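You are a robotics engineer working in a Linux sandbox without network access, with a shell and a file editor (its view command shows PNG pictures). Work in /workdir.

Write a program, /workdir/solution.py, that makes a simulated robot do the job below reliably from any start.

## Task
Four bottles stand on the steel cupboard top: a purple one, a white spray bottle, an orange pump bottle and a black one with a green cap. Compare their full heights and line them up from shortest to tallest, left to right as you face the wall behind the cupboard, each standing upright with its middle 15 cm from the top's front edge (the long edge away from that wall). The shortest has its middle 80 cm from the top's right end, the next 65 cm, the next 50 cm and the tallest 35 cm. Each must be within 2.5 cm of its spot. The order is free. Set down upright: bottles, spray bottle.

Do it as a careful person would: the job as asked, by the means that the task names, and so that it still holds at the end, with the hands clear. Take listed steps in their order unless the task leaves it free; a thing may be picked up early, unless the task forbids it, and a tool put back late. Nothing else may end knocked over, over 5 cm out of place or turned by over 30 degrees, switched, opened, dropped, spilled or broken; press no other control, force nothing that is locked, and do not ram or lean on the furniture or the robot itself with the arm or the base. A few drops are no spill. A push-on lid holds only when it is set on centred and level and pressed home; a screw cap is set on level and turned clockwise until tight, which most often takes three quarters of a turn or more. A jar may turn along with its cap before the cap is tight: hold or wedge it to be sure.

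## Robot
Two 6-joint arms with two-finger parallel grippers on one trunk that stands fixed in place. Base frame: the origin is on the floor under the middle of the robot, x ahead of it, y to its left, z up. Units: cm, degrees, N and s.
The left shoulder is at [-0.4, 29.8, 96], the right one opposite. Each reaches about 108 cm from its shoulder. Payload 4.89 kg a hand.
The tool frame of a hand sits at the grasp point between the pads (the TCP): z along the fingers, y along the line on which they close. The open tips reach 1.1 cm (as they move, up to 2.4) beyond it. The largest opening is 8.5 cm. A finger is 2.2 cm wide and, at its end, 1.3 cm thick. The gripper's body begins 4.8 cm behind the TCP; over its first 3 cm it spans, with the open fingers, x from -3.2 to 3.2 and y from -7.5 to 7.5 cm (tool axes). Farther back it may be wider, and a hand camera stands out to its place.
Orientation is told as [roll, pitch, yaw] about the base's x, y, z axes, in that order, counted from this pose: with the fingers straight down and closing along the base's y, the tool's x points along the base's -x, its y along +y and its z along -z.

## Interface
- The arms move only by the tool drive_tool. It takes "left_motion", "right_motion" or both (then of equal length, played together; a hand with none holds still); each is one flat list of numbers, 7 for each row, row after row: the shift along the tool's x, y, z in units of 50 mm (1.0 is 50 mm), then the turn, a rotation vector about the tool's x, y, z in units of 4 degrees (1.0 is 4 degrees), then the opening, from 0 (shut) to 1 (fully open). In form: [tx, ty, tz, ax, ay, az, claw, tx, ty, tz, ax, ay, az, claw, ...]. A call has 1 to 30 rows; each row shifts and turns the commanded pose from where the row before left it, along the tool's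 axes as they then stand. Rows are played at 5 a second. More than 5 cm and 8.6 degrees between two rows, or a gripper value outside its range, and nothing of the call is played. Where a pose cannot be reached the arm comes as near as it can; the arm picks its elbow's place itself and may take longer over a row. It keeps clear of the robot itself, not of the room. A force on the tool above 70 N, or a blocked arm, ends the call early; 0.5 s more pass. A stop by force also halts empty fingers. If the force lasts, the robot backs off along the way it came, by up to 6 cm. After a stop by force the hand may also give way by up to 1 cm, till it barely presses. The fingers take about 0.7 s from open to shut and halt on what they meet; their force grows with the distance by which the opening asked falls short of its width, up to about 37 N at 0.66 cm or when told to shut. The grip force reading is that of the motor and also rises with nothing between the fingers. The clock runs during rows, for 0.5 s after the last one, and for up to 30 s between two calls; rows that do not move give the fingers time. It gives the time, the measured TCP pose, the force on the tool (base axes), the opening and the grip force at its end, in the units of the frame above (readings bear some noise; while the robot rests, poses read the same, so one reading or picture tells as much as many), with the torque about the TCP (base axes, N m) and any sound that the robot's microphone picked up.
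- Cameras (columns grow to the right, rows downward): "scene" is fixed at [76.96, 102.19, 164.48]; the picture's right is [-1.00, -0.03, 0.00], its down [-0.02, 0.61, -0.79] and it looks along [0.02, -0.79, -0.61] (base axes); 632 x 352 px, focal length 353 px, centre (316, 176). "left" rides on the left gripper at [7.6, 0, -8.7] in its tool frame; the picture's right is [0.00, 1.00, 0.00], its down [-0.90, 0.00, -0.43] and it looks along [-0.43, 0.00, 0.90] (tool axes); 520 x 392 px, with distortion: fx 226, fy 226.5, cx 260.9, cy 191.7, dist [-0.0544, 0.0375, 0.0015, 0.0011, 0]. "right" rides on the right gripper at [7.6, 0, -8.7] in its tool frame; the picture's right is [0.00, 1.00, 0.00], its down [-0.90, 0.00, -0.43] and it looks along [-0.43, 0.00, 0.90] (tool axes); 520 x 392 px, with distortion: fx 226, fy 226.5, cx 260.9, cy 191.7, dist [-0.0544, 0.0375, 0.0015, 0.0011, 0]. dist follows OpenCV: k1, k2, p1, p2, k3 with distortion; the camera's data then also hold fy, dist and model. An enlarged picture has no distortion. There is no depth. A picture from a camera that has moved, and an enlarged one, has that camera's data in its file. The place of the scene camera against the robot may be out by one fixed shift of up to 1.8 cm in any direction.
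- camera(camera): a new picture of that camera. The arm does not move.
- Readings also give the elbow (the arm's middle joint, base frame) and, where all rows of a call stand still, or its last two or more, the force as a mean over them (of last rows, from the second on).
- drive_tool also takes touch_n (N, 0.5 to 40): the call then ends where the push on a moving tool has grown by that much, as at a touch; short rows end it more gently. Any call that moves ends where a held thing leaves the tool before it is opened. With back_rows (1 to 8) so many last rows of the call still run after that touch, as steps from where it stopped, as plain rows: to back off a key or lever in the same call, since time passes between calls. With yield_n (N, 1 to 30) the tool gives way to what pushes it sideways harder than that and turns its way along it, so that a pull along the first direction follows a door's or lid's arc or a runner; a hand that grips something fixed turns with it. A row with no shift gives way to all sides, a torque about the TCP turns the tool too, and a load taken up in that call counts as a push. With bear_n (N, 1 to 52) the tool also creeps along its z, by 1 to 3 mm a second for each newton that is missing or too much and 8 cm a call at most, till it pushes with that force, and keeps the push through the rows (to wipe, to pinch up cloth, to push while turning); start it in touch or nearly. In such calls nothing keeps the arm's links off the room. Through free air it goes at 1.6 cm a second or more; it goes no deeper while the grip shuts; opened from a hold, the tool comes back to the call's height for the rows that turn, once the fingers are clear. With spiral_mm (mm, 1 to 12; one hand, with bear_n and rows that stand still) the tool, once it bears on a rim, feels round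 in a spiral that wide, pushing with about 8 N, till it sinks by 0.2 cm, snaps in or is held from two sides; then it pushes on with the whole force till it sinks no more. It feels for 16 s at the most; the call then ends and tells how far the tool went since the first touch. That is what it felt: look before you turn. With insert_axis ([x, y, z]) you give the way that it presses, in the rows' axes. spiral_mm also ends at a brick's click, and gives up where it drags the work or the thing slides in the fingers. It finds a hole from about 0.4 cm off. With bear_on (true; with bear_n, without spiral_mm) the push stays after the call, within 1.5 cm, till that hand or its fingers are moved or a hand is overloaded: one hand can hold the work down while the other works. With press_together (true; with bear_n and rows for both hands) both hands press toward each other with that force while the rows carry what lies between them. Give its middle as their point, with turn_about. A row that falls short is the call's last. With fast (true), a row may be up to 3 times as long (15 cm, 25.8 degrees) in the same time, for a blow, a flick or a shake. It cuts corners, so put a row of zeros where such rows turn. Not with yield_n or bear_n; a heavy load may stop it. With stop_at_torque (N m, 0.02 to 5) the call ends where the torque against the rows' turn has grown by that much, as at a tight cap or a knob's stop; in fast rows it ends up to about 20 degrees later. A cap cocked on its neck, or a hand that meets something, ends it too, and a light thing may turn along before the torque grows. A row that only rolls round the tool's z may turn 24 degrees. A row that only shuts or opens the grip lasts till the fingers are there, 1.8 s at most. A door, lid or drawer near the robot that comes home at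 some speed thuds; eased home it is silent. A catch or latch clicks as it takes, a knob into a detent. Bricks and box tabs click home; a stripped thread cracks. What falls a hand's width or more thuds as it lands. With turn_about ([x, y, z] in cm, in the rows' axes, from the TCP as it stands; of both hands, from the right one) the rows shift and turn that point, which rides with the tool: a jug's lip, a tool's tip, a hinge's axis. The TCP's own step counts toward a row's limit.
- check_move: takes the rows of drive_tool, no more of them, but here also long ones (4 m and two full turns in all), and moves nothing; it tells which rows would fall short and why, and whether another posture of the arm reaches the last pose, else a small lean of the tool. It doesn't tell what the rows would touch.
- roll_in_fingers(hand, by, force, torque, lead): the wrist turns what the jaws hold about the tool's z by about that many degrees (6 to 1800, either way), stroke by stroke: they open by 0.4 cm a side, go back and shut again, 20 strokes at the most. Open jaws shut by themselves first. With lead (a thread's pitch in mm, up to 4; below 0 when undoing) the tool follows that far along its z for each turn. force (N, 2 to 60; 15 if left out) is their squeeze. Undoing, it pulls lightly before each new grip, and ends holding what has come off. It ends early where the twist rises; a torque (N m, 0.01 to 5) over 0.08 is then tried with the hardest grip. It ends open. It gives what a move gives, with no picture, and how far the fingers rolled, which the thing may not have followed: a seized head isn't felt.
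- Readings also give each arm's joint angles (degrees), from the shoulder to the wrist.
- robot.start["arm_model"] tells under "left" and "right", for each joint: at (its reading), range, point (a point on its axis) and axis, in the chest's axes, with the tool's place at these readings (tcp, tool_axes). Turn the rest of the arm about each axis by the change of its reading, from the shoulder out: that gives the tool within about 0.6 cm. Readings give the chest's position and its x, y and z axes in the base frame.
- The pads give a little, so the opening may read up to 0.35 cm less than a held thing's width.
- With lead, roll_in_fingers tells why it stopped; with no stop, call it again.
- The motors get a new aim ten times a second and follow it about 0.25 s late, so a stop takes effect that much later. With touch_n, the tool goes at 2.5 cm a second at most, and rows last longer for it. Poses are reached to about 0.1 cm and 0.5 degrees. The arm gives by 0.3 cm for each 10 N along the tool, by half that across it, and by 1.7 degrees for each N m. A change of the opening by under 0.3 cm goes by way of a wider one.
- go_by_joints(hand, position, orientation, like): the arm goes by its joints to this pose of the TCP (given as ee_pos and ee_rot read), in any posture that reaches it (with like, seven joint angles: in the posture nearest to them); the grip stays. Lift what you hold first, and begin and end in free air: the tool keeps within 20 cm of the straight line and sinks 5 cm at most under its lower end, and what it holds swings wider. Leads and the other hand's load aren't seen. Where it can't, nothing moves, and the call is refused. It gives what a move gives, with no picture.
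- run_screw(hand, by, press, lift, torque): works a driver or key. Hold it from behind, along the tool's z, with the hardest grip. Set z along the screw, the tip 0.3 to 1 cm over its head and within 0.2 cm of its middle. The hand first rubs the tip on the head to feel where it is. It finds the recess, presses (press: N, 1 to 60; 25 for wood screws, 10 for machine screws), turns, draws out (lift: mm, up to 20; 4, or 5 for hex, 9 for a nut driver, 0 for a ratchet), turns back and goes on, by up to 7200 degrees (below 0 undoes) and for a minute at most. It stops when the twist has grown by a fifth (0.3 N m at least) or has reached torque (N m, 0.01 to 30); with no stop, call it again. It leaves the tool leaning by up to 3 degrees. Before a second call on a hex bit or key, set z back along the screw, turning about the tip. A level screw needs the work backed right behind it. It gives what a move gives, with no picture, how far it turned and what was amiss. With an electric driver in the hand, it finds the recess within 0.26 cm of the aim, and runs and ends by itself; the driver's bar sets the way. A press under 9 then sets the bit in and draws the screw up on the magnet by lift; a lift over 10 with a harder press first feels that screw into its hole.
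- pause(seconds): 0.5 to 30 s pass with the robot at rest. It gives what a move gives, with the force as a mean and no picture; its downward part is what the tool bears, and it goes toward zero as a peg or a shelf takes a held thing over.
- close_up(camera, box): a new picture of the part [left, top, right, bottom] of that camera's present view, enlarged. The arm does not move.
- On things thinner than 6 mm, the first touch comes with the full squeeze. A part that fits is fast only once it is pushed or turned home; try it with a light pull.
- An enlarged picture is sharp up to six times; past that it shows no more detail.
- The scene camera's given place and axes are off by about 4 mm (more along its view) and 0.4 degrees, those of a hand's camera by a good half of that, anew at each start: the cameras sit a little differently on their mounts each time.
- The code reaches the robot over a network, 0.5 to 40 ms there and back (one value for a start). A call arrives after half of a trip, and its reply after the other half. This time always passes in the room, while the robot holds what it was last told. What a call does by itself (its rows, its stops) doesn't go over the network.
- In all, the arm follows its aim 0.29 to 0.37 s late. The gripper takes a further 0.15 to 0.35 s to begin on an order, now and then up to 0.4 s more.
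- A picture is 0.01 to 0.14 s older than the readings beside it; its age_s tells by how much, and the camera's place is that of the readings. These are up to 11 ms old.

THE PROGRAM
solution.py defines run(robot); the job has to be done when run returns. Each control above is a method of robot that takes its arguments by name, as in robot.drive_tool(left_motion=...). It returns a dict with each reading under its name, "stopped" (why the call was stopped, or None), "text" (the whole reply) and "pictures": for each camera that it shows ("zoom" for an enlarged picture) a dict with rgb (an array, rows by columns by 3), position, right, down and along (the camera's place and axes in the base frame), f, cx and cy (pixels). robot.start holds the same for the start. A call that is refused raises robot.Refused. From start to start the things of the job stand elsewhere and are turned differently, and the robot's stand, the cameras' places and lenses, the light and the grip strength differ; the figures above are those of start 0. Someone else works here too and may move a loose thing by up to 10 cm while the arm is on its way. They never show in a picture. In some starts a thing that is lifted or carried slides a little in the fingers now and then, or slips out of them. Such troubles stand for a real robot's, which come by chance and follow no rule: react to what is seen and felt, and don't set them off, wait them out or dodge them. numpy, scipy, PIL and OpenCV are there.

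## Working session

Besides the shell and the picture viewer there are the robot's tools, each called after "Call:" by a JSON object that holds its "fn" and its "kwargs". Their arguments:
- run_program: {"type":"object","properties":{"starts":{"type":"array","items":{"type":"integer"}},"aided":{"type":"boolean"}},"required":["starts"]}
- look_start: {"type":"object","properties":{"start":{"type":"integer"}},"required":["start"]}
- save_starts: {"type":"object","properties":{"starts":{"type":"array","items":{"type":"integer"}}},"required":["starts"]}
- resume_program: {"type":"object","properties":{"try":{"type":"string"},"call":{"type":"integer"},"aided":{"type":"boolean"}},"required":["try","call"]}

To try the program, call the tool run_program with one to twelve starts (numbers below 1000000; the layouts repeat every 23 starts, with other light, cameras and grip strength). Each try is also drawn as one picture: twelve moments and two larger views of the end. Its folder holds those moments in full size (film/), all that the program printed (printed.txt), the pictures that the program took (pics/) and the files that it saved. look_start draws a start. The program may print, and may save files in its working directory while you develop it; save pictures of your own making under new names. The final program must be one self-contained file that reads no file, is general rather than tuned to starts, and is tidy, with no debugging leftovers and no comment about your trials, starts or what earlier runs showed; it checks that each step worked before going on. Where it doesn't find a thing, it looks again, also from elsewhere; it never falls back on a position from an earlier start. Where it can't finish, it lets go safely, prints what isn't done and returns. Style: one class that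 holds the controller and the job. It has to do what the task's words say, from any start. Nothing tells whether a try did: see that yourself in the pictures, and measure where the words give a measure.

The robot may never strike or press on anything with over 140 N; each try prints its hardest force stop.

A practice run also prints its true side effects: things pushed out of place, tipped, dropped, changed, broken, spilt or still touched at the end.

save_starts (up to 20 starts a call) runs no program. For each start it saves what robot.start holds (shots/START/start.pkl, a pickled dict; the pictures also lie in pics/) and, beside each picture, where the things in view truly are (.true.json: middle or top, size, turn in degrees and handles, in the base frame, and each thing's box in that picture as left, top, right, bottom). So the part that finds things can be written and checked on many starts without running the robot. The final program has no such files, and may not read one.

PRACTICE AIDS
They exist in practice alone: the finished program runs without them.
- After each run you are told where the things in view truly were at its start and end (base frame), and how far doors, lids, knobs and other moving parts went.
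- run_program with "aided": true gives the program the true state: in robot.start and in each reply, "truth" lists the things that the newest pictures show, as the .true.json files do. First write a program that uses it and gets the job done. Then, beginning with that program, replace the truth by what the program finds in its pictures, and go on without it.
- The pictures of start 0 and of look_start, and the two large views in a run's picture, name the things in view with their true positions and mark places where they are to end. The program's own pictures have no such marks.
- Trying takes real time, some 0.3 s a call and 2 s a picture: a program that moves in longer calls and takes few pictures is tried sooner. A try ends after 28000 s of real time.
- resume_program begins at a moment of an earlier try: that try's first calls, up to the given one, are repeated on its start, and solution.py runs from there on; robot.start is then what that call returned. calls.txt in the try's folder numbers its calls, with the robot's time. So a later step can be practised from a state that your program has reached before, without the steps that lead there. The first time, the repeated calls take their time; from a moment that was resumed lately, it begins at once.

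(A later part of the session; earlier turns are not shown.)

Call:
{"fn": "run_program", "kwargs": {"starts": [20,0,2,4,9,10,16,17], "aided": true}}

```text
start 20: the program ran to its end; ended at 287 s after 189 calls; force stops 0; side effects: none; picture: runs/008_start20/film.png
truly, at the start (base frame, cm): hand wash bottle middle [75.7, -8.0, 96.8], turned 90.0 degrees; steel cupboard top top [84.2, 0.0, 90.0], turned -90.0 degrees; black disinfectant bottle middle [92.0, -14.9, 99.5], turned -15.0 degrees; bathroom cleaner bottle middle [95.3, 31.3, 101.5], turned 90.0 degrees; spray bottle middle [85.1, 18.0, 103.5], turned 90.0 degrees; spray bottle trigger middle [85.1, 14.4, 112.5], turned to -0.0 degrees (shut 0.0, open 20.0); hand wash bottle pump middle [75.7, -9.0, 105.8], slid to -0.0 (shut 0.0, open 1.3)
truly, at the end (base frame, cm): hand wash bottle middle [69.0, 19.9, 96.8], turned 99.0 degrees; steel cupboard top top [84.2, 0.0, 90.0], turned -90.0 degrees; black disinfectant bottle middle [69.1, 5.0, 99.5], turned -13.0 degrees; bathroom cleaner bottle middle [68.8, -10.0, 101.5], turned 90.0 degrees; spray bottle middle [68.5, -24.8, 103.5], turned 87.0 degrees; spray bottle trigger middle [68.3, -28.4, 112.5], turned to -0.0 degrees (shut 0.0, open 20.0); bottle cap middle [68.8, -10.0, 111.6], turned 90.0 degrees; hand wash bottle pump middle [69.1, 18.9, 105.8], slid to -0.0 (shut 0.0, open 1.3); bottle cap middle [69.1, 5.0, 108.4], turned -13.0 degrees
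truly, parts that move: spray bottle trigger turns from 0 (shut) to 20 (open) degrees: -0 at the start, -0 to -0 on the way, -0 at the end; hand wash bottle pump slides from 0 (shut) to 13 (open) mm: -0 at the start, -0 to -0 on the way, -0 at the end

start 0: the program ran to its end; ended at 321 s after 203 calls; force stops 0; side effects: none; picture: runs/008_start0/film.png
truly, at the start (base frame, cm): hand wash bottle middle [89.9, -10.7, 96.8], turned 90.0 degrees; steel cupboard top top [84.2, 0.0, 90.0], turned -90.0 degrees; black disinfectant bottle middle [86.9, -49.4, 99.5], turned 140.0 degrees; bathroom cleaner bottle middle [97.2, 48.6, 101.5], turned 90.0 degrees; spray bottle middle [105.0, -14.3, 103.5], turned 90.0 degrees; hand wash bottle pump middle [89.9, -11.7, 105.8], slid to -0.0 (shut 0.0, open 1.3)
truly, at the end (base frame, cm): hand wash bottle middle [69.0, 20.0, 96.8], turned 90.0 degrees; steel cupboard top top [84.2, 0.0, 90.0], turned -90.0 degrees; black disinfectant bottle middle [69.3, 4.9, 99.5], turned 134.0 degrees; bathroom cleaner bottle middle [69.3, -10.1, 101.5], turned 90.0 degrees; spray bottle middle [69.1, -25.1, 103.5], turned 90.0 degrees; spray bottle trigger middle [69.1, -28.7, 112.5], turned to -0.0 degrees (shut 0.0, open 20.0); bottle cap middle [69.3, -10.1, 111.6], turned 90.0 degrees; hand wash bottle pump middle [69.0, 19.1, 105.8], slid to -0.0 (shut 0.0, open 1.3); bottle cap middle [69.3, 4.9, 108.4], turned 134.0 degrees
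truly, parts that move: hand wash bottle pump slides from 0 (shut) to 13 (open) mm: -0 at the start, -0 to -0 on the way, -0 at the end; spray bottle trigger turns from 0 (shut) to 20 (open) degrees: -0 at the start, -0 to -0 on the way, -0 at the end

start 2: the program ran to its end; ended at 107 s after 66 calls; force stops 0; side effects: soap tipped; picture: runs/008_start2/film.png
truly, at the start (base frame, cm): hand wash bottle middle [101.6, -19.6, 96.8], turned 90.0 degrees; steel cupboard top top [84.2, 5.0, 90.0], turned -90.0 degrees; black disinfectant bottle middle [81.5, -15.6, 99.5], turned 72.0 degrees; bathroom cleaner bottle middle [85.0, 36.8, 101.5], turned 90.0 degrees; spray bottle middle [89.0, 8.4, 103.5], turned 90.0 degrees; bottle cap middle [81.5, -15.6, 108.4], turned 72.0 degrees; bottle cap middle [85.0, 36.8, 111.6], turned 90.0 degrees
truly, at the end (base frame, cm): hand wash bottle middle [77.6, 24.4, 92.4], turned 92.0 degrees; steel cupboard top top [84.2, 5.0, 90.0], turned -90.0 degrees; black disinfectant bottle middle [81.5, -15.6, 99.5], turned 72.0 degrees; bathroom cleaner bottle middle [85.0, 36.8, 101.5], turned 90.0 degrees; spray bottle middle [89.0, 8.4, 103.5], turned 90.0 degrees; bottle cap middle [81.5, -15.6, 108.4], turned 72.0 degrees; bottle cap middle [85.0, 36.8, 111.6], turned 90.0 degrees
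truly, parts that move: hand wash bottle pump slides from 0 (shut) to 13 (open) mm: -0 at the start, -0 to -0 on the way, -0 at the end; spray bottle trigger turns from 0 (shut) to 20 (open) degrees: -0 at the start, -0 to -0 on the way, -0 at the end

start 4: the program ran to its end; ended at 313 s after 180 calls; force stops 0; side effects: none; picture: runs/008_start4/film.png
truly, at the start (base frame, cm): hand wash bottle middle [83.9, 0.2, 96.8], turned 90.0 degrees; steel cupboard top top [89.2, 10.0, 90.0], turned -90.0 degrees; black disinfectant bottle middle [105.5, -10.4, 99.5], turned -20.0 degrees; bathroom cleaner bottle middle [96.8, 32.4, 101.5], turned 90.0 degrees; spray bottle middle [104.3, 15.2, 103.5], turned 90.0 degrees; hand wash bottle pump middle [83.9, -0.8, 105.8], slid to -0.0 (shut 0.0, open 1.3); bottle cap middle [96.8, 32.4, 111.6], turned 90.0 degrees
truly, at the end (base frame, cm): hand wash bottle middle [74.1, 29.8, 96.8], turned 90.0 degrees; steel cupboard top top [89.2, 10.0, 90.0], turned -90.0 degrees; black disinfectant bottle middle [74.1, 14.9, 99.5], turned -19.0 degrees; bathroom cleaner bottle middle [74.1, -0.1, 101.5], turned 90.0 degrees; spray bottle middle [74.0, -15.2, 103.5], turned 89.0 degrees; spray bottle trigger middle [73.9, -18.8, 112.5], turned to -0.0 degrees (shut 0.0, open 20.0); bottle cap middle [74.1, 14.9, 108.4], turned -19.0 degrees; hand wash bottle pump middle [74.1, 28.8, 105.8], slid to -0.0 (shut 0.0, open 1.3); bottle cap middle [74.1, -0.1, 111.6], turned 90.0 degrees
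truly, parts that move: hand wash bottle pump slides from 0 (shut) to 13 (open) mm: -0 at the start, -0 to -0 on the way, -0 at the end; spray bottle trigger turns from 0 (shut) to 20 (open) degrees: -0 at the start, -0 to -0 on the way, -0 at the end

start 9: the program ran to its end; ended at 378 s after 216 calls; force stops 0; side effects: none; picture: runs/008_start9/film.png
truly, at the start (base frame, cm): hand wash bottle middle [97.3, -20.4, 96.8], turned 90.0 degrees; steel cupboard top top [89.2, 0.0, 90.0], turned -90.0 degrees; black disinfectant bottle middle [76.9, -28.6, 99.5], turned 60.0 degrees; bathroom cleaner bottle middle [70.5, 32.7, 101.5], turned 90.0 degrees; spray bottle middle [84.0, 13.0, 103.5], turned 90.0 degrees; bottle cap middle [76.9, -28.6, 108.4], turned 60.0 degrees; bottle cap middle [70.5, 32.7, 111.6], turned 90.0 degrees
truly, at the end (base frame, cm): hand wash bottle middle [74.1, 20.0, 96.8], turned 90.0 degrees; steel cupboard top top [89.2, 0.0, 90.0], turned -90.0 degrees; black disinfectant bottle middle [74.1, 4.9, 99.5], turned 60.0 degrees; bathroom cleaner bottle middle [74.2, -9.9, 101.5], turned 90.0 degrees; spray bottle middle [74.1, -25.2, 103.5], turned 84.0 degrees; spray bottle trigger middle [73.7, -28.8, 112.5], turned to -0.0 degrees (shut 0.0, open 20.0); bottle cap middle [74.2, -9.9, 111.6], turned 90.0 degrees; hand wash bottle pump middle [74.1, 19.0, 105.8], slid to -0.0 (shut 0.0, open 1.3); bottle cap middle [74.1, 4.9, 108.4], turned 60.0 degrees
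truly, parts that move: spray bottle trigger turns from 0 (shut) to 20 (open) degrees: -0 at the start, -0 to -0 on the way, -0 at the end; hand wash bottle pump slides from 0 (shut) to 13 (open) mm: -0 at the start, -0 to -0 on the way, -0 at the end

start 10: the program ran to its end; ended at 300 s after 180 calls; force stops 1, the hardest at 75 N; side effects: none; picture: runs/008_start10/film.png
truly, at the start (base frame, cm): hand wash bottle middle [99.8, -25.2, 96.8], turned 90.0 degrees; steel cupboard top top [84.2, 10.0, 90.0], turned -90.0 degrees; black disinfectant bottle middle [96.3, -42.3, 99.5], turned -124.0 degrees; bathroom cleaner bottle middle [78.4, 49.1, 101.5], turned 90.0 degrees; spray bottle middle [86.2, -5.2, 103.5], turned 90.0 degrees; spray bottle trigger middle [86.2, -8.8, 112.5], turned to -0.0 degrees (shut 0.0, open 20.0)
truly, at the end (base frame, cm): hand wash bottle middle [69.0, 29.8, 96.8], turned 90.0 degrees; steel cupboard top top [84.2, 10.0, 90.0], turned -90.0 degrees; black disinfectant bottle middle [69.1, 15.1, 99.5], turned -123.0 degrees; bathroom cleaner bottle middle [69.1, 0.0, 101.5], turned 90.0 degrees; spray bottle middle [69.0, -14.9, 103.5], turned 90.0 degrees; spray bottle trigger middle [69.0, -18.6, 112.5], turned to -0.0 degrees (shut 0.0, open 20.0); bottle cap middle [69.1, 15.1, 108.4], turned -123.0 degrees; hand wash bottle pump middle [69.0, 28.8, 105.8], slid to -0.0 (shut 0.0, open 1.3); bottle cap middle [69.1, 0.0, 111.6], turned 90.0 degrees
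truly, parts that move: spray bottle trigger turns from 0 (shut) to 20 (open) degrees: -0 at the start, -0 to -0 on the way, -0 at the end; hand wash bottle pump slides from 0 (shut) to 13 (open) mm: -0 at the start, -0 to -0 on the way, -0 at the end

start 16: the program ran to its end; ended at 350 s after 236 calls; force stops 0; side effects: none; picture: runs/008_start16/film.png
truly, at the start (base frame, cm): hand wash bottle middle [81.8, -22.0, 96.8], turned 90.0 degrees; steel cupboard top top [89.2, 0.0, 90.0], turned -90.0 degrees; black disinfectant bottle middle [98.8, -8.2, 99.5], turned -66.0 degrees; bathroom cleaner bottle middle [103.0, 36.2, 101.5], turned 90.0 degrees; spray bottle middle [96.1, 30.0, 103.5], turned 90.0 degrees
truly, at the end (base frame, cm): hand wash bottle middle [74.1, 20.0, 96.8], turned 90.0 degrees; steel cupboard top top [89.2, 0.0, 90.0], turned -90.0 degrees; black disinfectant bottle middle [74.0, 5.0, 99.5], turned -67.0 degrees; bathroom cleaner bottle middle [74.0, -10.0, 101.5], turned 90.0 degrees; spray bottle middle [74.0, -25.1, 103.5], turned 99.0 degrees; spray bottle trigger middle [74.5, -28.8, 112.5], turned to -0.0 degrees (shut 0.0, open 20.0); bottle cap middle [74.0, -10.0, 111.6], turned 90.0 degrees; hand wash bottle pump middle [74.1, 19.0, 105.8], slid to -0.0 (shut 0.0, open 1.3); bottle cap middle [74.0, 5.0, 108.4], turned -67.0 degrees
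truly, parts that move: spray bottle trigger turns from 0 (shut) to 20 (open) degrees: -0 at the start, -0 to 1.5 on the way, -0 at the end; hand wash bottle pump slides from 0 (shut) to 13 (open) mm: -0 at the start, -0 to -0 on the way, -0 at the end

start 17: the program ran to its end; ended at 339 s after 198 calls; force stops 0; side effects: none; picture: runs/008_start17/film.png
truly, at the start (base frame, cm): hand wash bottle middle [91.9, -3.5, 96.8], turned 90.0 degrees; steel cupboard top top [84.2, 0.0, 90.0], turned -90.0 degrees; black disinfectant bottle middle [70.3, -34.5, 99.5], turned -80.0 degrees; bathroom cleaner bottle middle [66.6, 44.1, 101.5], turned 90.0 degrees; spray bottle middle [60.7, -1.9, 103.5], turned 90.0 degrees; spray bottle trigger middle [60.7, -5.5, 112.5], turned to -0.0 degrees (shut 0.0, open 20.0); bottle cap middle [70.3, -34.5, 108.4], turned -80.0 degrees; bottle cap middle [66.6, 44.1, 111.6], turned 90.0 degrees
truly, at the end (base frame, cm): hand wash bottle middle [69.1, 20.1, 96.8], turned 90.0 degrees; steel cupboard top top [84.2, 0.0, 90.0], turned -90.0 degrees; black disinfectant bottle middle [69.0, 5.0, 99.5], turned -79.0 degrees; bathroom cleaner bottle middle [68.9, -10.1, 101.5], turned 90.0 degrees; spray bottle middle [69.0, -25.0, 103.5], turned 90.0 degrees; spray bottle trigger middle [68.9, -28.7, 112.5], turned to -0.0 degrees (shut 0.0, open 20.0); bottle cap middle [68.9, -10.1, 111.6], turned 90.0 degrees; hand wash bottle pump middle [69.1, 19.1, 105.8], slid to -0.0 (shut 0.0, open 1.3); bottle cap middle [69.0, 5.0, 108.4], turned -79.0 degrees
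truly, parts that move: spray bottle trigger turns from 0 (shut) to 20 (open) degrees: -0 at the start, -0 to -0 on the way, -0 at the end; hand wash bottle pump slides from 0 (shut) to 13 (open) mm: -0 at the start, -0 to -0 on the way, -0 at the end
```

```bash
cd /workdir; ls; ls runs; cat src/a_head.py src/b_move.py
```

```text
devlib.py
ex1.py
ex2.py
ex3.py
lg.py
mont.py
pics
plantest.py
rect.py
runs
shots
show.py
solution.py
src
start0
v
003_start20
004_start20
005_start1
005_start20
006_start20
007_start20
008_start0
008_start10
008_start16
008_start17
008_start2
008_start20
008_start4
008_start9
"""Line up four bottles on the cupboard top, from shortest to tallest.

Lengths are in cm and angles in degrees, in the base frame.
A hand's pose is (x, y, z, tilt, yaw, gap): the fingers point tilt below the horizon and close sideways.
A thing's place is (x, y, yaw); at yaw 0 its broad side faces the robot and its nozzle points right.
"""
import heapq
import itertools

import cv2
import numpy as np
from scipy import optimize, sparse
from scipy.sparse.csgraph import dijkstra
from scipy.spatial.transform import Rotation

SPOTS_FROM_RIGHT = (80.0, 65.0, 50.0, 35.0)
SPOT_FROM_FRONT = 15.0

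SIDE = {"left": 1.0, "right": -1.0}
OPEN = 8.5
LIFT = 3.5
TRAVEL_HEIGHT = 40.0
GRID = 3.0
YAWS = np.arange(-50.0, 51.0, 10.0)

# hull: upright prisms (height, from, to, radius) round a stretch of the broad axis, for keeping clear.
# grips: tilt of the hand -> height of the TCP.  neck: width between the shut fingers.
# gap, dip: opening on the way in, and how much lower the fingers pass (under a trigger).
# nozzle: the angles between hand and nozzle at which the fingers stay off the pump or trigger.
THINGS = {
    "pump": dict(
        hull=[(9.5, -1.4, 1.4, 2.6), (16.6, -2.8, 0.0, 1.6)],
        grips={33: 12.2, 23: 12.1}, neck=3.0, gap=7.0, dip=0.0, nozzle=(40, 111)),
    "black": dict(
        hull=[(15.5, 0.0, 0.0, 3.7), (19.5, 0.0, 0.0, 2.0)],
        grips={32: 18.3, 45: 18.6, 58: 18.9, 20: 18.1}, neck=3.1, gap=7.5, dip=0.0, nozzle=(0, 180)),
    "purple": dict(
        hull=[(19.5, -1.8, 1.8, 2.3), (23.4, 0.0, 0.0, 1.8)],
        grips={32: 21.5, 45: 21.8, 58: 22.1, 20: 21.3}, neck=3.5, gap=7.5, dip=0.0, nozzle=(0, 180)),
    "spray": dict(
        hull=[(14.5, -2.4, 2.4, 2.9), (27.1, -4.2, 2.6, 1.6)],
        grips={22: 19.1, 12: 19.2}, neck=2.8, gap=6.4, dip=1.3, nozzle=(59, 106)),
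    "sponge": dict(
        hull=[(3.5, -2.0, 2.0, 4.0)]),
}
BOTTLES = [name for name, thing in THINGS.items() if "grips" in thing]


class BottleRow:
    """The controller and the job."""

    def __init__(self, robot):
        self.robot = robot
        self.state = dict(robot.start)
        self.links = {hand: self.read_links(hand) for hand in SIDE}
        self.aim, self.pose = {}, {}
        for hand in SIDE:
            self.take_measured_pose(hand, OPEN)
        self.top = robot.start["chest position"][2] - 6.0
        self.corner = self.inward = self.leftward = self.length = None
        self.places, self.goals, self.cache, self.barred = {}, {}, {}, set()

    # ---------------------------------------------------------------- moving

    def call(self, control, **arguments):
        reply = getattr(self.robot, control)(**arguments)
        self.state.update(reply)
        return reply

    def measured(self, hand):
        turn = Rotation.from_euler("xyz", self.state[hand + "_ee_rot"], degrees=True)
        return np.array(self.state[hand + "_ee_pos"], float), turn.as_matrix() * [-1.0, 1.0, -1.0]

    def take_measured_pose(self, hand, gap):
        position, axes = self.aim[hand] = self.measured(hand)
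        yaw = np.arctan2(-axes[0, 1], axes[1, 1])
        tilt = np.arctan2(-axes[2, 2], axes[0, 2] * np.cos(yaw) + axes[1, 2] * np.sin(yaw))
        self.pose[hand] = np.array([*position, np.degrees(tilt), np.degrees(yaw), gap])

    def rows(self, hand, poses):
        """The rows that lead from the commanded pose through the poses."""
        position, axes = self.aim[hand]
        rows = []
        for pose, to in zip(poses, self.tool_axes(poses)):
            turn = Rotation.from_matrix(axes.T @ to).as_rotvec(degrees=True)
            rows += [*((pose[:3] - position) @ axes / 5.0), *(turn / 4.0), np.clip(pose[5] / OPEN, 0.0, 1.0)]
            position, axes = pose[:3], to
        return {hand + "_motion": [float(value) for value in rows]}

    def move(self, hand, goal, step=3.5, **options):
        """Go straight to a pose, easing in and out, by at most step cm a row. True if it got there."""
        start = self.pose[hand]
        way = goal - start
        if np.abs(way).max() < 0.02:
            return True
        count = int(max(np.linalg.norm(way[:3]) / step, np.linalg.norm(way[3:5]) / min(6.5, 2.5 * step))) + 3
        speeds = np.minimum(np.minimum(np.arange(1, count + 1), np.arange(count, 0, -1)), 2.0)
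        poses = start + np.outer(np.cumsum(speeds) / speeds.sum(), way)
        for part in np.array_split(poses, -(-count // 30)):
            reply = self.call("drive_tool", **self.rows(hand, part), **options)
            self.pose[hand], self.aim[hand] = part[-1], (part[-1, :3], self.tool_axes(part[-1]))
            position = self.measured(hand)[0]
            if reply["stopped"] and "row's line" in reply["stopped"]:
                share = (position - start[:3]) @ way[:3] / max(way[:3] @ way[:3], 1e-9)
                self.pose[hand] = start + share * way
                self.aim[hand] = (self.pose[hand][:3], self.tool_axes(self.pose[hand]))
                return False
            if reply["stopped"] or np.linalg.norm(position - part[-1, :3]) > 1.2:
                self.take_measured_pose(hand, part[-1, 5])
                return False
        self.trim_aim(hand)
        return True

    def trim_aim(self, hand):
        """Rows are relative, so keep our copy of the commanded pose from drifting off the readings."""
        (position, axes), (real_position, real_axes) = self.aim[hand], self.measured(hand)
        turn = Rotation.from_matrix(axes.T @ real_axes) ** 0.35
        self.aim[hand] = (position + 0.35 * (real_position - position), axes @ turn.as_matrix())

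    def set_gap(self, hand, gap):
        self.pose[hand] = np.append(self.pose[hand][:5], gap)
        reply = self.call("drive_tool", **{hand + "_motion": [0.0] * 6 + [gap / OPEN]})
        if reply["stopped"]:
            self.take_measured_pose(hand, gap)

    def shifted(self, hand, up=0.0, back=0.0, gap=None):
        pose = self.pose[hand].copy()
        pose[:3] += [0.0, 0.0, up] - back * self.tool_axes(pose)[:, 2]
        pose[5] = pose[5] if gap is None else gap
        return pose

    def survey_pose(self, hand):
        return np.array([46.0, 22.0 * SIDE[hand], self.top + TRAVEL_HEIGHT, 48.0, 0.0, OPEN])

    def rest_pose(self, hand):
        return np.array([50.0, 52.0 * SIDE[hand], self.top + TRAVEL_HEIGHT + 4, 48.0, -12.0 * SIDE[hand], OPEN])
```

```bash
cd /workdir; cat src/c_arm.py src/d_plan.py
```

```text
    # ---------------------------------------------------------------- the arm's body

    @staticmethod
    def tool_axes(poses):
        """The tool's x, y and z, as columns, for one pose or many."""
        tilt, yaw = np.radians(poses[..., 3]), np.radians(poses[..., 4])
        z = np.stack([np.cos(tilt) * np.cos(yaw), np.cos(tilt) * np.sin(yaw), -np.sin(tilt)], -1)
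        y = np.stack([-np.sin(yaw), np.cos(yaw), np.zeros_like(yaw)], -1)
        return np.stack([np.cross(y, z), y, z], -1)

    def read_links(self, hand):
        """The shoulder's place and the links' lengths, from the robot's model of itself."""
        model = self.robot.start["arm_model"][hand]
        point, axis = np.array(model["point"]), np.array(model["axis"])

        def apart(a, b, about):
            return np.linalg.norm(np.cross(point[b] - point[a], axis[about]))

        return dict(shoulder=point[0] + self.robot.start["chest position"],
                    upper=apart(1, 3, 1), fore=apart(3, 4, 1), wrist=apart(5, 6, 6),
                    offset=abs((point[5] - point[0]) @ axis[1]),
                    tool=abs((model["tcp"] - point[5]) @ axis[6]))

    def arm_balls(self, hand, poses):
        """Balls (centres, radii) that cover hand and arm, and how much reach is to spare, at each pose."""
        links, axes = self.links[hand], self.tool_axes(poses)
        tcp, z = poses[:, :3], axes[:, :, 2]
        wrist = tcp - links["tool"] * z
        out = wrist - links["shoulder"]
        lean = np.arcsin(np.minimum(links["offset"] / np.hypot(out[:, 0], out[:, 1]), 1.0))
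        swing = np.arctan2(out[:, 1], out[:, 0]) + SIDE[hand] * lean
        ahead = np.stack([np.cos(swing), np.sin(swing), np.zeros_like(swing)], -1)
        across = np.cross([0.0, 0.0, 1.0], ahead)
        up = np.cross(z, across)
        bend = np.linalg.norm(up, axis=1)
        up /= bend[:, None] + 1e-9
        knuckle = wrist - links["wrist"] * up
        outward = SIDE[hand] * across
        fore_end = knuckle + links["offset"] * outward
        far = np.sum((fore_end - links["shoulder"]) * ahead, 1)
        high = fore_end[:, 2] - links["shoulder"][2]
        span = np.hypot(far, high)
        cosine = (span ** 2 + links["upper"] ** 2 - links["fore"] ** 2) / (2 * span * links["upper"])
        rise = (np.arctan2(high, far) + np.arccos(np.clip(cosine, -1, 1)))[:, None]
        elbow = links["shoulder"] + links["upper"] * (np.cos(rise) * ahead + np.sin(rise) * [0.0, 0.0, 1.0])
        spare = np.min([links["upper"] + links["fore"] - 0.5 - np.hypot(far, high + LIFT), span - 24.0,
                        far - 12.0, 30.0 * (bend - 0.5)], 0)

        balls = [(tcp + axes @ at, radius) for at, radius in (
            ((0, 0, -7.5), 3.9), ((0, 0, -11.5), 4.1), ((0, 0, -15.5), 4.2), ((0, 0, -20), 4.4),
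            ((7.9, 0, -9.6), 2.4), ((5.5, 0, -11.5), 1.8), ((-4.5, 0, -9.5), 2.8))]
        half = poses[:, 5:6] / 2
        for way in (axes[:, :, 1], -axes[:, :, 1]):
            balls += [(tcp + (half + 0.6) * way + 0.9 * z, 1.4), (tcp + (half + 0.9) * way - 1.4 * z, 1.6),
                      (tcp + (0.8 * half + 2.2) * way - 3.8 * z, 2.2), (tcp + 4.8 * way - 7.0 * z, 2.6)]
        balls += [(wrist, 4.8), (wrist - 2.5 * z, 4.5), ((wrist + knuckle) / 2, 4.4), (knuckle, 4.8),
                  (knuckle - 2.5 * up, 4.5), (fore_end + 2.5 * outward, 4.5), (elbow, 6.5)]
        balls += [(knuckle + (fore_end - knuckle) * part, 4.5) for part in (0.33, 0.66, 1.0)]
        balls += [(fore_end + (elbow - fore_end) * part, 4.6) for part in np.arange(1, 8) / 8]
        centres = np.stack([centre for centre, _ in balls], 1).astype(np.float32)
        return centres, np.float32([radius for _, radius in balls]), spare

    def distance(self, centres, radii, name, place):
        """For each set of balls, its least distance from a thing that stands at the place."""
        cos, sin = float(np.cos(np.radians(place[2]))), float(np.sin(np.radians(place[2])))
        x, y = centres[..., 0] - float(place[0]), centres[..., 1] - float(place[1])
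        deep, broad = cos * x + sin * y, cos * y - sin * x
        least = np.inf
        for height, start, end, radius in THINGS[name]["hull"]:
            beside = np.hypot(deep, broad - np.clip(broad, start, end)) - radius
            above = centres[..., 2] - float(self.top + height)
            gap = np.where(above > 0, np.hypot(np.maximum(beside, 0), above), beside)
            least = np.minimum(least, (gap - radii).min(-1))
        return least

    def body(self, hand, poses, load=None):
        """The balls of the arm and of its load (name, yaw in the hand), and their room to move in."""
        centres, radii, spare = self.arm_balls(hand, poses)
        over_top = self.from_front(centres) > -radii
        floor = np.where(over_top, centres[..., 2] - radii - self.top + 1.5, np.inf).min(1)
        other_arm = np.where(centres[..., 0] < 60, SIDE[hand] * centres[..., 1] + 42 - radii, np.inf).min(1)
        room = np.where(spare > 0, np.min([floor, other_arm, 2.5 + spare], 0), -1.0)
        if load:
            _, start, end, radius = THINGS[load[0]]["hull"][0]
            yaw = np.radians(poses[:, 4] + load[1])
            broad = np.stack([-np.sin(yaw), np.cos(yaw)], -1)
            foot = np.full((len(poses), 3, 3), self.top, np.float32)
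            foot[..., :2] = poses[:, None, :2] + np.array([start, 0, end])[:, None] * broad[:, None]
            centres, radii = np.concatenate([centres, foot], 1), np.append(radii, np.float32([radius] * 3))
        return centres, radii, room

    def clearance(self, hand, poses, others, load=None):
        centres, radii, room = self.body(hand, poses, load)
        return np.min([room] + [self.distance(centres, radii, *other) for other in others.items()], 0)

    # ---------------------------------------------------------------- planning

    def from_front(self, points):
        return (points[..., :2] - self.corner) @ self.inward

    def from_right(self, points):
        return (points[..., :2] - self.corner) @ self.leftward

    def spot(self, from_right, from_front=SPOT_FROM_FRONT):
        x, y = self.corner + from_right * self.leftward + from_front * self.inward
        return x, y, 0.0

    @staticmethod
    def sample(path, step=1.5):
        """Poses along a path of poses, evenly spaced within each leg."""
        poses = [path[0][None]]
        for a, b in zip(path, path[1:]):
            count = int(max(np.linalg.norm((b - a)[:3]), 0.4 * np.abs(b - a)[3:5].max()) / step) + 1
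            poses.append(np.linspace(a, b, count + 1)[1:])
        return np.concatenate(poses)

    @staticmethod
    def risk(clearance):
        """The cost, for each cm of way, of passing something this closely."""
        return np.where(clearance > 0.2, 1.5 * np.maximum(4.0 - clearance, 0) ** 2 / np.maximum(clearance, 0.2), 1e4)

    def grip_pose(self, name, place, tilt, yaw, gap=None):
        thing = THINGS[name]
        return np.array([place[0], place[1], self.top + thing["grips"][tilt], tilt, yaw,
                         thing["neck"] if gap is None else gap])

    def way_in(self, hand, name, place, tilt, yaw, run_up):
        """From the survey pose across at a safe height, down, and along the fingers to the bottle's neck."""
        entry = self.grip_pose(name, place, tilt, yaw, THINGS[name]["gap"])
        entry[2] -= THINGS[name]["dip"]
        standoff = entry.copy()
        standoff[:3] -= run_up * self.tool_axes(entry)[:, 2]
        above = standoff.copy()
        above[2] = max(above[2], self.top + TRAVEL_HEIGHT)
        return [self.survey_pose(hand), above, standoff, entry]

    def best_way_in(self, hand, name, place, tilt, yaw, others):
        """(cost, run-up) of the cheapest way in. A long run-up keeps the bottle in the hand camera's view."""
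        ways = []
        for run_up, extra in ((22.0, 0.0), (15.0, 5.0), (9.0, 25.0)):
            key = (hand, name, place, tilt, yaw, run_up)
            if key not in self.cache:
                self.cache[key] = self.body(hand, self.sample(self.way_in(*key), 2.0))
            clearance = self.cached_clearance(key, others)
            ways.append((extra + 2.0 * self.risk(clearance).sum(), run_up))
            if ways[-1][0] < extra + 5:
                break
        return min(ways)

    def cached_clearance(self, key, others):
        centres, radii, room = self.cache[key]
        for other in others.items():
            if (key, other) not in self.cache:
                self.cache[key, other] = self.distance(centres, radii, *other)
        return np.min([room] + [self.cache[key, other] for other in others.items()], 0)

    def grid(self, name, place):
        """Nodes (x, y, yaw) over the top through the bottle's place, and the steps between neighbours."""
        key = ("grid", name, place)
        if key not in self.cache:
            here = np.array(place[:2])
            deep, along = self.from_front(here), self.from_right(here)
            rows = np.arange(min(0, np.ceil((6 - deep) / GRID)), max(0, (42 - deep) // GRID) + 1)
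            columns = np.arange(min(0, np.ceil((7 - along) / GRID)), max(0, (self.length - 7 - along) // GRID) + 1)
            row, column, yaw = np.meshgrid(rows, columns, YAWS, indexing="ij")
            points = here + GRID * (row[..., None] * self.inward + column[..., None] * self.leftward)
            index = np.arange(row.size).reshape(row.shape)
            pairs = [(index[:-1], index[1:]), (index[:, :-1], index[:, 1:]), (index[..., :-1], index[..., 1:]),
                     (index[:-1, :-1], index[1:, 1:]), (index[:-1, 1:], index[1:, :-1])]
            lengths = [GRID, GRID, 2.0, GRID * 2 ** 0.5, GRID * 2 ** 0.5]
            self.cache[key] = (np.column_stack([points.reshape(-1, 2), yaw.ravel()]),
                               np.concatenate([a.ravel() for a, _ in pairs]),
                               np.concatenate([b.ravel() for _, b in pairs]),
                               np.concatenate([np.full(a.size, n) for (a, _), n in zip(pairs, lengths)]))
        return self.cache[key]

    def carry_ways(self, hand, name, place, tilt, yaw, others):
        """The cheapest low carry from the bottle's place to every node: (poses, costs, predecessors)."""
        nodes, a, b, lengths = self.grid(name, place)
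        poses = np.tile(self.grip_pose(name, place, tilt, yaw), (len(nodes), 1))
        poses[:, [0, 1, 4]] = nodes
        key = ("carry", hand, name, place, tilt, yaw)
        if key not in self.cache:
            self.cache[key] = self.body(hand, poses, (name, place[2] - yaw))
        rate = 1.0 + self.risk(self.cached_clearance(key, others))
        graph = sparse.csr_matrix((lengths * (rate[a] + rate[b]) / 2, (a, b)), (len(nodes), len(nodes)))
        first = np.abs(nodes - [place[0], place[1], yaw]).sum(1).argmin()
        return (poses, *dijkstra(graph, directed=False, indices=first, return_predecessors=True))

    def best_move(self, name, places, target):
        """The cheapest choice of hand, grip and carry that takes a bottle to the target, or None."""
        place, thing = places[name], THINGS[name]
        others = {other: at for other, at in places.items() if other != name}
        options = []
        for hand, (rank, tilt) in itertools.product(SIDE, enumerate(thing["grips"])):
            for yaw in YAWS:
                nozzle = abs((place[2] - 90 - yaw + 180) % 360 - 180)
                if thing["nozzle"][0] <= nozzle <= thing["nozzle"][1] and (name, hand, tilt, yaw) not in self.barred:
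                    cost, run_up = self.best_way_in(hand, name, place, tilt, yaw, others)
                    options.append((cost + 6.0 * rank + 0.3 * abs(yaw), hand, tilt, yaw, run_up))
        straight = np.hypot(target[0] - place[0], target[1] - place[1])
        best = dict(cost=3000.0)
        for cost_in, hand, tilt, yaw, run_up in sorted(options):
            if cost_in + straight >= best["cost"]:
                break
            endings = []
            for end_yaw in YAWS:
                cost, run_out = self.best_way_in(hand, name, target, tilt, end_yaw, others)
                turn = abs(end_yaw - yaw)
                endings.append((cost_in + cost + 0.5 * turn + 3.0 * max(turn - 20, 0), end_yaw, run_out))
            if min(endings)[0] + straight >= best["cost"]:
                continue
            poses, costs, before = self.carry_ways(hand, name, place, tilt, yaw, others)
            for cost, end_yaw, run_out in endings:
                node = np.abs(poses[:, [0, 1, 4]] - [target[0], target[1], end_yaw]).sum(1).argmin()
                end = self.grip_pose(name, target, tilt, end_yaw)
                cost += costs[node]
                if cost < best["cost"]:
                    cost += 5.0 * self.risk(self.clearance(hand, end[None], others, (name, place[2] - yaw)))[0]
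                if cost < best["cost"]:
                    way = []
                    while node >= 0:
                        way.insert(0, poses[node])
                        node = before[node]
                    best = dict(cost=cost, name=name, hand=hand, tilt=tilt, yaw=yaw, run_up=run_up,
                                target=target, run_out=run_out, carry=way + [end])
        return best if "name" in best else None

    def plan(self, pending):
        """The cheapest series of moves that takes the pending bottles to their spots.

        A bottle that is in the way may first be set aside. If no series does it all, the one that gets farthest.
        """
        self.cache = {}
        asides = [self.spot(along, deep) for along, deep in (
            (12.0, 15.0), (self.length - 12.0, 15.0), (20.0, 33.0), (self.length / 2, 36.0), (self.length - 22.0, 30.0))]
        tick = itertools.count()
        queue = [(0.0, next(tick), 0.0, dict(self.places), tuple(pending), [], None)]
        seen, farthest = set(), (len(pending), [])
        while queue and len(seen) < 60:
            _, _, cost, places, left, moves, step = heapq.heappop(queue)
            if step:
                name, target = step
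                move = self.best_move(name, places, target)
                if move:
                    if target == self.goals[name]:
                        left = tuple(other for other in left if other != name)
                    cost += move["cost"] + (0.0 if name not in left else 150.0)
                    heapq.heappush(queue, (cost + 90.0 * len(left), next(tick), cost,
                                           {**places, name: target}, left, moves + [move], None))
                continue
            if not left:
                return moves
            if tuple(sorted(places.items())) in seen:
                continue
            seen.add(tuple(sorted(places.items())))
            if len(left) < farthest[0]:
                farthest = (len(left), moves)
            for name in left:
                targets = [(self.goals[name], -60.0)]
                if places[name] == self.places[name]:
                    targets += [(aside, 250.0) for aside in asides]
                for target, extra in targets:
                    heapq.heappush(queue, (cost + 90.0 * len(left) + extra, next(tick), cost,
                                           places, left, moves, (name, target)))
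        return farthest[1]

    def straighten(self, hand, way, others, load):
        """Replace runs of grid steps by straight legs wherever that is no dearer."""
        def cost(path):
            poses = self.sample(path, 1.0)
            steps = np.diff(poses, axis=0)
            lengths = np.linalg.norm(steps[:, :2], axis=1) + 0.2 * np.abs(steps[:, 4])
            return lengths @ (1.0 + self.risk(self.clearance(hand, poses[1:], others, load)))

        path, i = [way[0]], 0
        while i < len(way) - 1:
            i = next(j for j in range(len(way) - 1, i, -1)
                     if j == i + 1 or cost([way[i], way[j]]) <= cost(way[i:j + 1]) + 0.5)
            path.append(way[i])
        return path
```

```bash
cd /workdir; cat src/dev_job1.py; cat lg.py devlib.py
```

```text
    # dev job on truth
    def look(self, cam, tag):
        rep=self.robot.camera(camera=cam); pic=dict(rep['pictures'][cam])
        self.update_truth(rep)
        ok,buf=cv2.imencode('.png',pic.pop('rgb'))
        self.log.append(dict(tag=tag,cam=cam,pic=pic,png=buf,truth=dict(self.T),seen=[t['name'] for t in rep['truth']],pose={h:self.pose[h].copy() for h in SIDE},gap={h:self.state[h+'_finger_gap'] for h in SIDE}))
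    def update_truth(self,rep):
        for t in rep.get('truth',[]):
            old=self.T.get(t['name'])
            if old and t['name'] in NAMES and NAMES[t['name']]!=self.held and np.linalg.norm(np.subtract(old['centre'],t['centre']))>0.6:
                print('   !!! MOVED',t['name'],old['centre'],old['yaw'],'->',t['centre'],t['yaw'],t['tilt'],'at',self.state['time'],'hands',self.state['left_ee_pos'],self.state['right_ee_pos'])
            self.T[t['name']]=t
    def tr(self,name): return self.T[[k for k,v in NAMES.items() if v==name][0]]
    def true_place(self,name):
        t=self.tr(name); return (t['centre'][0],t['centre'][1],0. if name=='black' else t['yaw']-90.)
    def st(self,hand,name,tag):
        t=self.tr(name); s=self.state
        print(f"   {tag:8s} t={s['time']} tcp",s[hand+'_ee_pos'],'err',np.round(np.array(s[hand+'_ee_pos'])-self.pose[hand][:3],2),'F',s[hand+'_wrist_force'],'T',s[hand+'_torque'],'gap',s[hand+'_finger_gap'],s[hand+'_grasp_force'],'| rel',np.round(np.array(t['centre'][:2])-s[hand+'_ee_pos'][:2],1),'foot',t['foot_top_z'][0],'hang',round(s[hand+'_ee_pos'][2]-t['foot_top_z'][0],1),'tilt',t['tilt'],'yaw',t['yaw'],(s['stopped'] or '')[:75])
    def survey(self):
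        for h in SIDE: self.move(h,self.survey_pose(h))
        self.call('pause',seconds=0.5)
        for c in ('left','right','scene'): self.look(c,'survey')
        self.places={n:self.true_place(n) for n in BOTTLES}
    def fetch(self,m):
        name,hand,tilt,yaw=m['name'],m['hand'],m['tilt'],m['yaw']; th=THINGS[name]
        other='left' if hand=='right' else 'right'
        print('MOVE',name,hand,tilt,yaw,m['run_up'],np.round(m['target'],1))
        self.move(other,self.rest_pose(other))
        place=self.places[name]; others={k:v for k,v in self.places.items() if k!=name}
        way=self.way_in(hand,name,place,tilt,yaw,m['run_up'])
        near=way[3].copy(); near[:3]-=7*self.tool_axes(near)[:,2]
        for k,(p,step) in enumerate(((way[1],3.5),(way[2],3.),(near,2.5),(way[3],1.2))):
            self.move(hand,p,step); self.look(hand,f'in{k}:{name}')
            if k==1: self.look(other,'rest')
            self.st(hand,name,f'in{k}')
            if any(np.hypot(*np.subtract(self.true_place(n),self.places[n])[:2])>0.6 for n in BOTTLES):
                for q in way[:max(k,1)][::-1]: self.move(hand,q)
                return
        self.grip(hand,name,tilt)
        path=self.straighten(hand,m['carry'],others,(name,place[2]-yaw))
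        ref=th['grips'][tilt]
        legs=list(self.sample(path,14.)); tries=0
        while legs and tries<8:
            q=legs[0].copy(); q[2]+=LIFT; q[5]=0
            if self.pose[hand][2]<q[2]-1:
                ok=self.move(hand,self.shifted(hand,up=q[2]-self.pose[hand][2]),0.8); tag='lift'
            else:
                ok=self.move(hand,q,1.0,touch_n=2.0); tag='carry'
                if ok: legs.pop(0)
            self.look(hand,'carry:'+name); self.st(hand,name,tag)
            t=self.tr(name); hang=self.state[hand+'_ee_pos'][2]-t['foot_top_z'][0]
            if hang<ref+1 and self.state[hand+'_finger_gap']>2 and t['tilt']<5: continue
            tries+=1
            print('   !!! SLID',name,round(hang-ref,1),'tilt',t['tilt'],self.state['stopped'])
            self.call('pause',seconds=.5); self.look(hand,'slid:'+name); self.look(other,'slid:'+name); self.look('scene','slid:'+name); self.st(hand,name,'slid')
            if self.state[hand+'_finger_gap']>2: self.move(hand,self.shifted(hand,up=-LIFT),0.4,touch_n=2.0); self.st(hand,name,'landed')
            self.set_gap(hand,th['neck']+1.0);  self.call('pause',seconds=.8); self.look(hand,'regrip:'+name); self.st(hand,name,'opened')
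            if self.tr(name)['tilt']>30: print('   !!! FELL'); self.held=None; self.set_gap(hand,OPEN); self.move(hand,self.shifted(hand,up=20)); return 'fell'
            if not th['dip'] and name!='pump': self.set_gap(hand,6.)
            g=self.grip_pose(name,self.true_place(name),tilt,self.pose[hand][4],self.pose[hand][5])
            h=g.copy(); h[2]=self.pose[hand][2]; self.move(hand,h,0.6)
            self.move(hand,g,0.5); self.st(hand,name,'lowered'); self.set_gap(hand,0.); self.look(hand,'shut:'+name); self.st(hand,name,'reshut')
        self.move(hand,self.shifted(hand,up=-LIFT-1),0.4,touch_n=2.0); self.look(hand,'down:'+name); self.st(hand,name,'down')
        if th['dip']:
            self.set_gap(hand,3.8); self.move(hand,self.shifted(hand,up=-0.5,gap=4.2),0.3); self.move(hand,self.shifted(hand,up=0.5-th['dip'],gap=th['gap']),0.3)
        else: self.set_gap(hand,th['gap'])
        self.look(hand,'open:'+name); self.held=None
        out=self.way_in(hand,name,m['target'],tilt,path[-1][4],m['run_out'])
        self.move(hand,out[2],2.); self.look(hand,'out:'+name); self.st(hand,name,'out'); self.move(hand,out[1])
    def grip(self,hand,name,tilt):
        th=THINGS[name]; self.held=name
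        if th['dip']:
            self.move(hand,self.shifted(hand,up=th['dip']-0.6,gap=4.3),0.3); self.st(hand,name,'rise1')
            p=self.shifted(hand,gap=3.7); p[2]=self.top+th['grips'][tilt]; self.move(hand,p,0.3); self.st(hand,name,'rise2')
        self.set_gap(hand,0.); self.look(hand,'shut:'+name); self.st(hand,name,'shut')
    def run(self):
        self.T={}; self.log=[]; self.held=None; self.update_truth(self.robot.start)
        try:
            for h in SIDE:
                s=SIDE[h]
                self.move(h,self.shifted(h,up=135-self.pose[h][2]))
                for k,p in enumerate(([68,42*s,135,95,0,OPEN],[52,30*s,138,80,0,OPEN])):
                    self.move(h,np.array(p,float)); self.call('pause',seconds=.5); self.look(h,f'edge{k}')
                self.move(h,self.survey_pose(h))
            top=self.T['steel cupboard top']['top']; self.corner=np.array([top[0]-30.2,top[1]-60]); self.inward=np.array([1.,0]); self.leftward=np.array([0,1.]); self.length=120.
            self.goals={n:self.spot(a) for n,a in zip(['pump','black','purple','spray'],SPOTS_FROM_RIGHT)}
            for i in range(9):
                self.survey()
                pending=[n for n in BOTTLES if np.hypot(*np.subtract(self.places[n],self.goals[n])[:2])>1.5]
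                if not pending: print('DONE'); break
                moves=self.plan(pending)
                if not moves: print('NO PLAN'); break
                if self.fetch(moves[0])=='fell': self.survey(); break
        finally:
            print('SUMMARY',[(n,np.round(np.subtract(self.true_place(n),self.goals[n]),1).tolist(),self.tr(n)['tilt']) for n in BOTTLES]); print((' '*99+chr(10))*40)
            import pickle; pickle.dump(self.log,open('log.pkl','wb'))
NAMES={'hand wash bottle':'pump','black disinfectant bottle':'black','bathroom cleaner bottle':'purple','spray bottle':'spray'}
def run(robot): BottleRow(robot).run()
import pickle,cv2,numpy as np
def load(run):
    L=pickle.load(open(f'runs/{run}/log.pkl','rb'))
    for e in L: e['pic']['rgb']=cv2.imdecode(e['png'],1)
    return L
def sheet(ims,cols,fn,scale=1):
    ims=[cv2.resize(i,(int(520*scale),int(392*scale))) for i in ims]
    while len(ims)%cols: ims.append(ims[0]*0)
    cv2.imwrite(fn,np.vstack([np.hstack(ims[i:i+cols]) for i in range(0,len(ims),cols)]))
def up(e):
    im=e['pic']['rgb'][:,:,::-1]
    im=(im if e['cam']=='scene' else im[::-1,::-1]).copy()
    cv2.putText(im,e['tag']+' '+e['cam'],(5,20),0,.6,(0,255,255),1); return im
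import numpy as np, pickle, time
from scipy.spatial.transform import Rotation as Rot
R0=np.diag([-1.,1,-1])
def rpy(r): return Rot.from_euler('xyz',r,degrees=True).as_matrix()@R0
def ori(tilt,yaw): return rpy([0,-(90-tilt),yaw])
class Dev:
    def __init__(s,robot):
        s.r=robot; s.st=robot.start; s.claw={'left':1.,'right':1.}; s.n=0
    def pose(s,h): return np.array(s.st[h+'_ee_pos']), rpy(s.st[h+'_ee_rot'])
    def move(s,h,p,R=None,step=3.5,ang=7,claw=None,**kw):
        p0,Ra=s.pose(h); p=np.array(p,float)
        if R is None: R=Ra
        if claw is not None: s.claw[h]=claw
        rv=Rot.from_matrix(Ra.T@R).as_rotvec()
        n=max(1,int(np.ceil(max(np.linalg.norm(p-p0)/step,np.degrees(np.linalg.norm(rv))/ang))))
        rows=[]
        for i in range(n):
            Ri=Ra@Rot.from_rotvec(rv*i/n).as_matrix()
            rows.append([*(Ri.T@(p-p0)/n/5),*(np.degrees(rv)/n/4),s.claw[h]])
        for i in range(0,n,30):
            t=time.time()
            s.st=s.r.drive_tool(**{h+'_motion':[float(v) for r in rows[i:i+30] for v in r]},**kw)
            if s.st['stopped']: print('STOP',s.st['stopped']); break
        print(h,'->',p.round(2),'got',s.st[h+'_ee_pos'],s.st[h+'_ee_rot'],s.st[h+'_joint angles'],'F',s.st[h+'_wrist_force'],'gap',s.st[h+'_finger_gap'],'pics',list(s.st.get('pictures',{})),'t',s.st['time'],round(time.time()-t,2))
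        return s.st
    def save(s,name,pic,**extra):
        pickle.dump(dict(pic=dict(pic),**extra),open(name+'.pkl','wb'))
def project(pic,P):
    d=np.atleast_2d(P)-pic['position']
    z=d@pic['along']; x=d@pic['right']/z; y=d@pic['down']/z
    if 'dist' in pic:
        k1,k2,p1,p2,k3=pic['dist']; r2=x*x+y*y; g=1+k1*r2+k2*r2*r2+k3*r2**3
        x,y=x*g+2*p1*x*y+p2*(r2+2*x*x), y*g+p1*(r2+2*y*y)+2*p2*x*y
    return np.stack([pic['cx']+pic['f']*x,pic['cy']+pic.get('fy',pic['f'])*y],-1)
```

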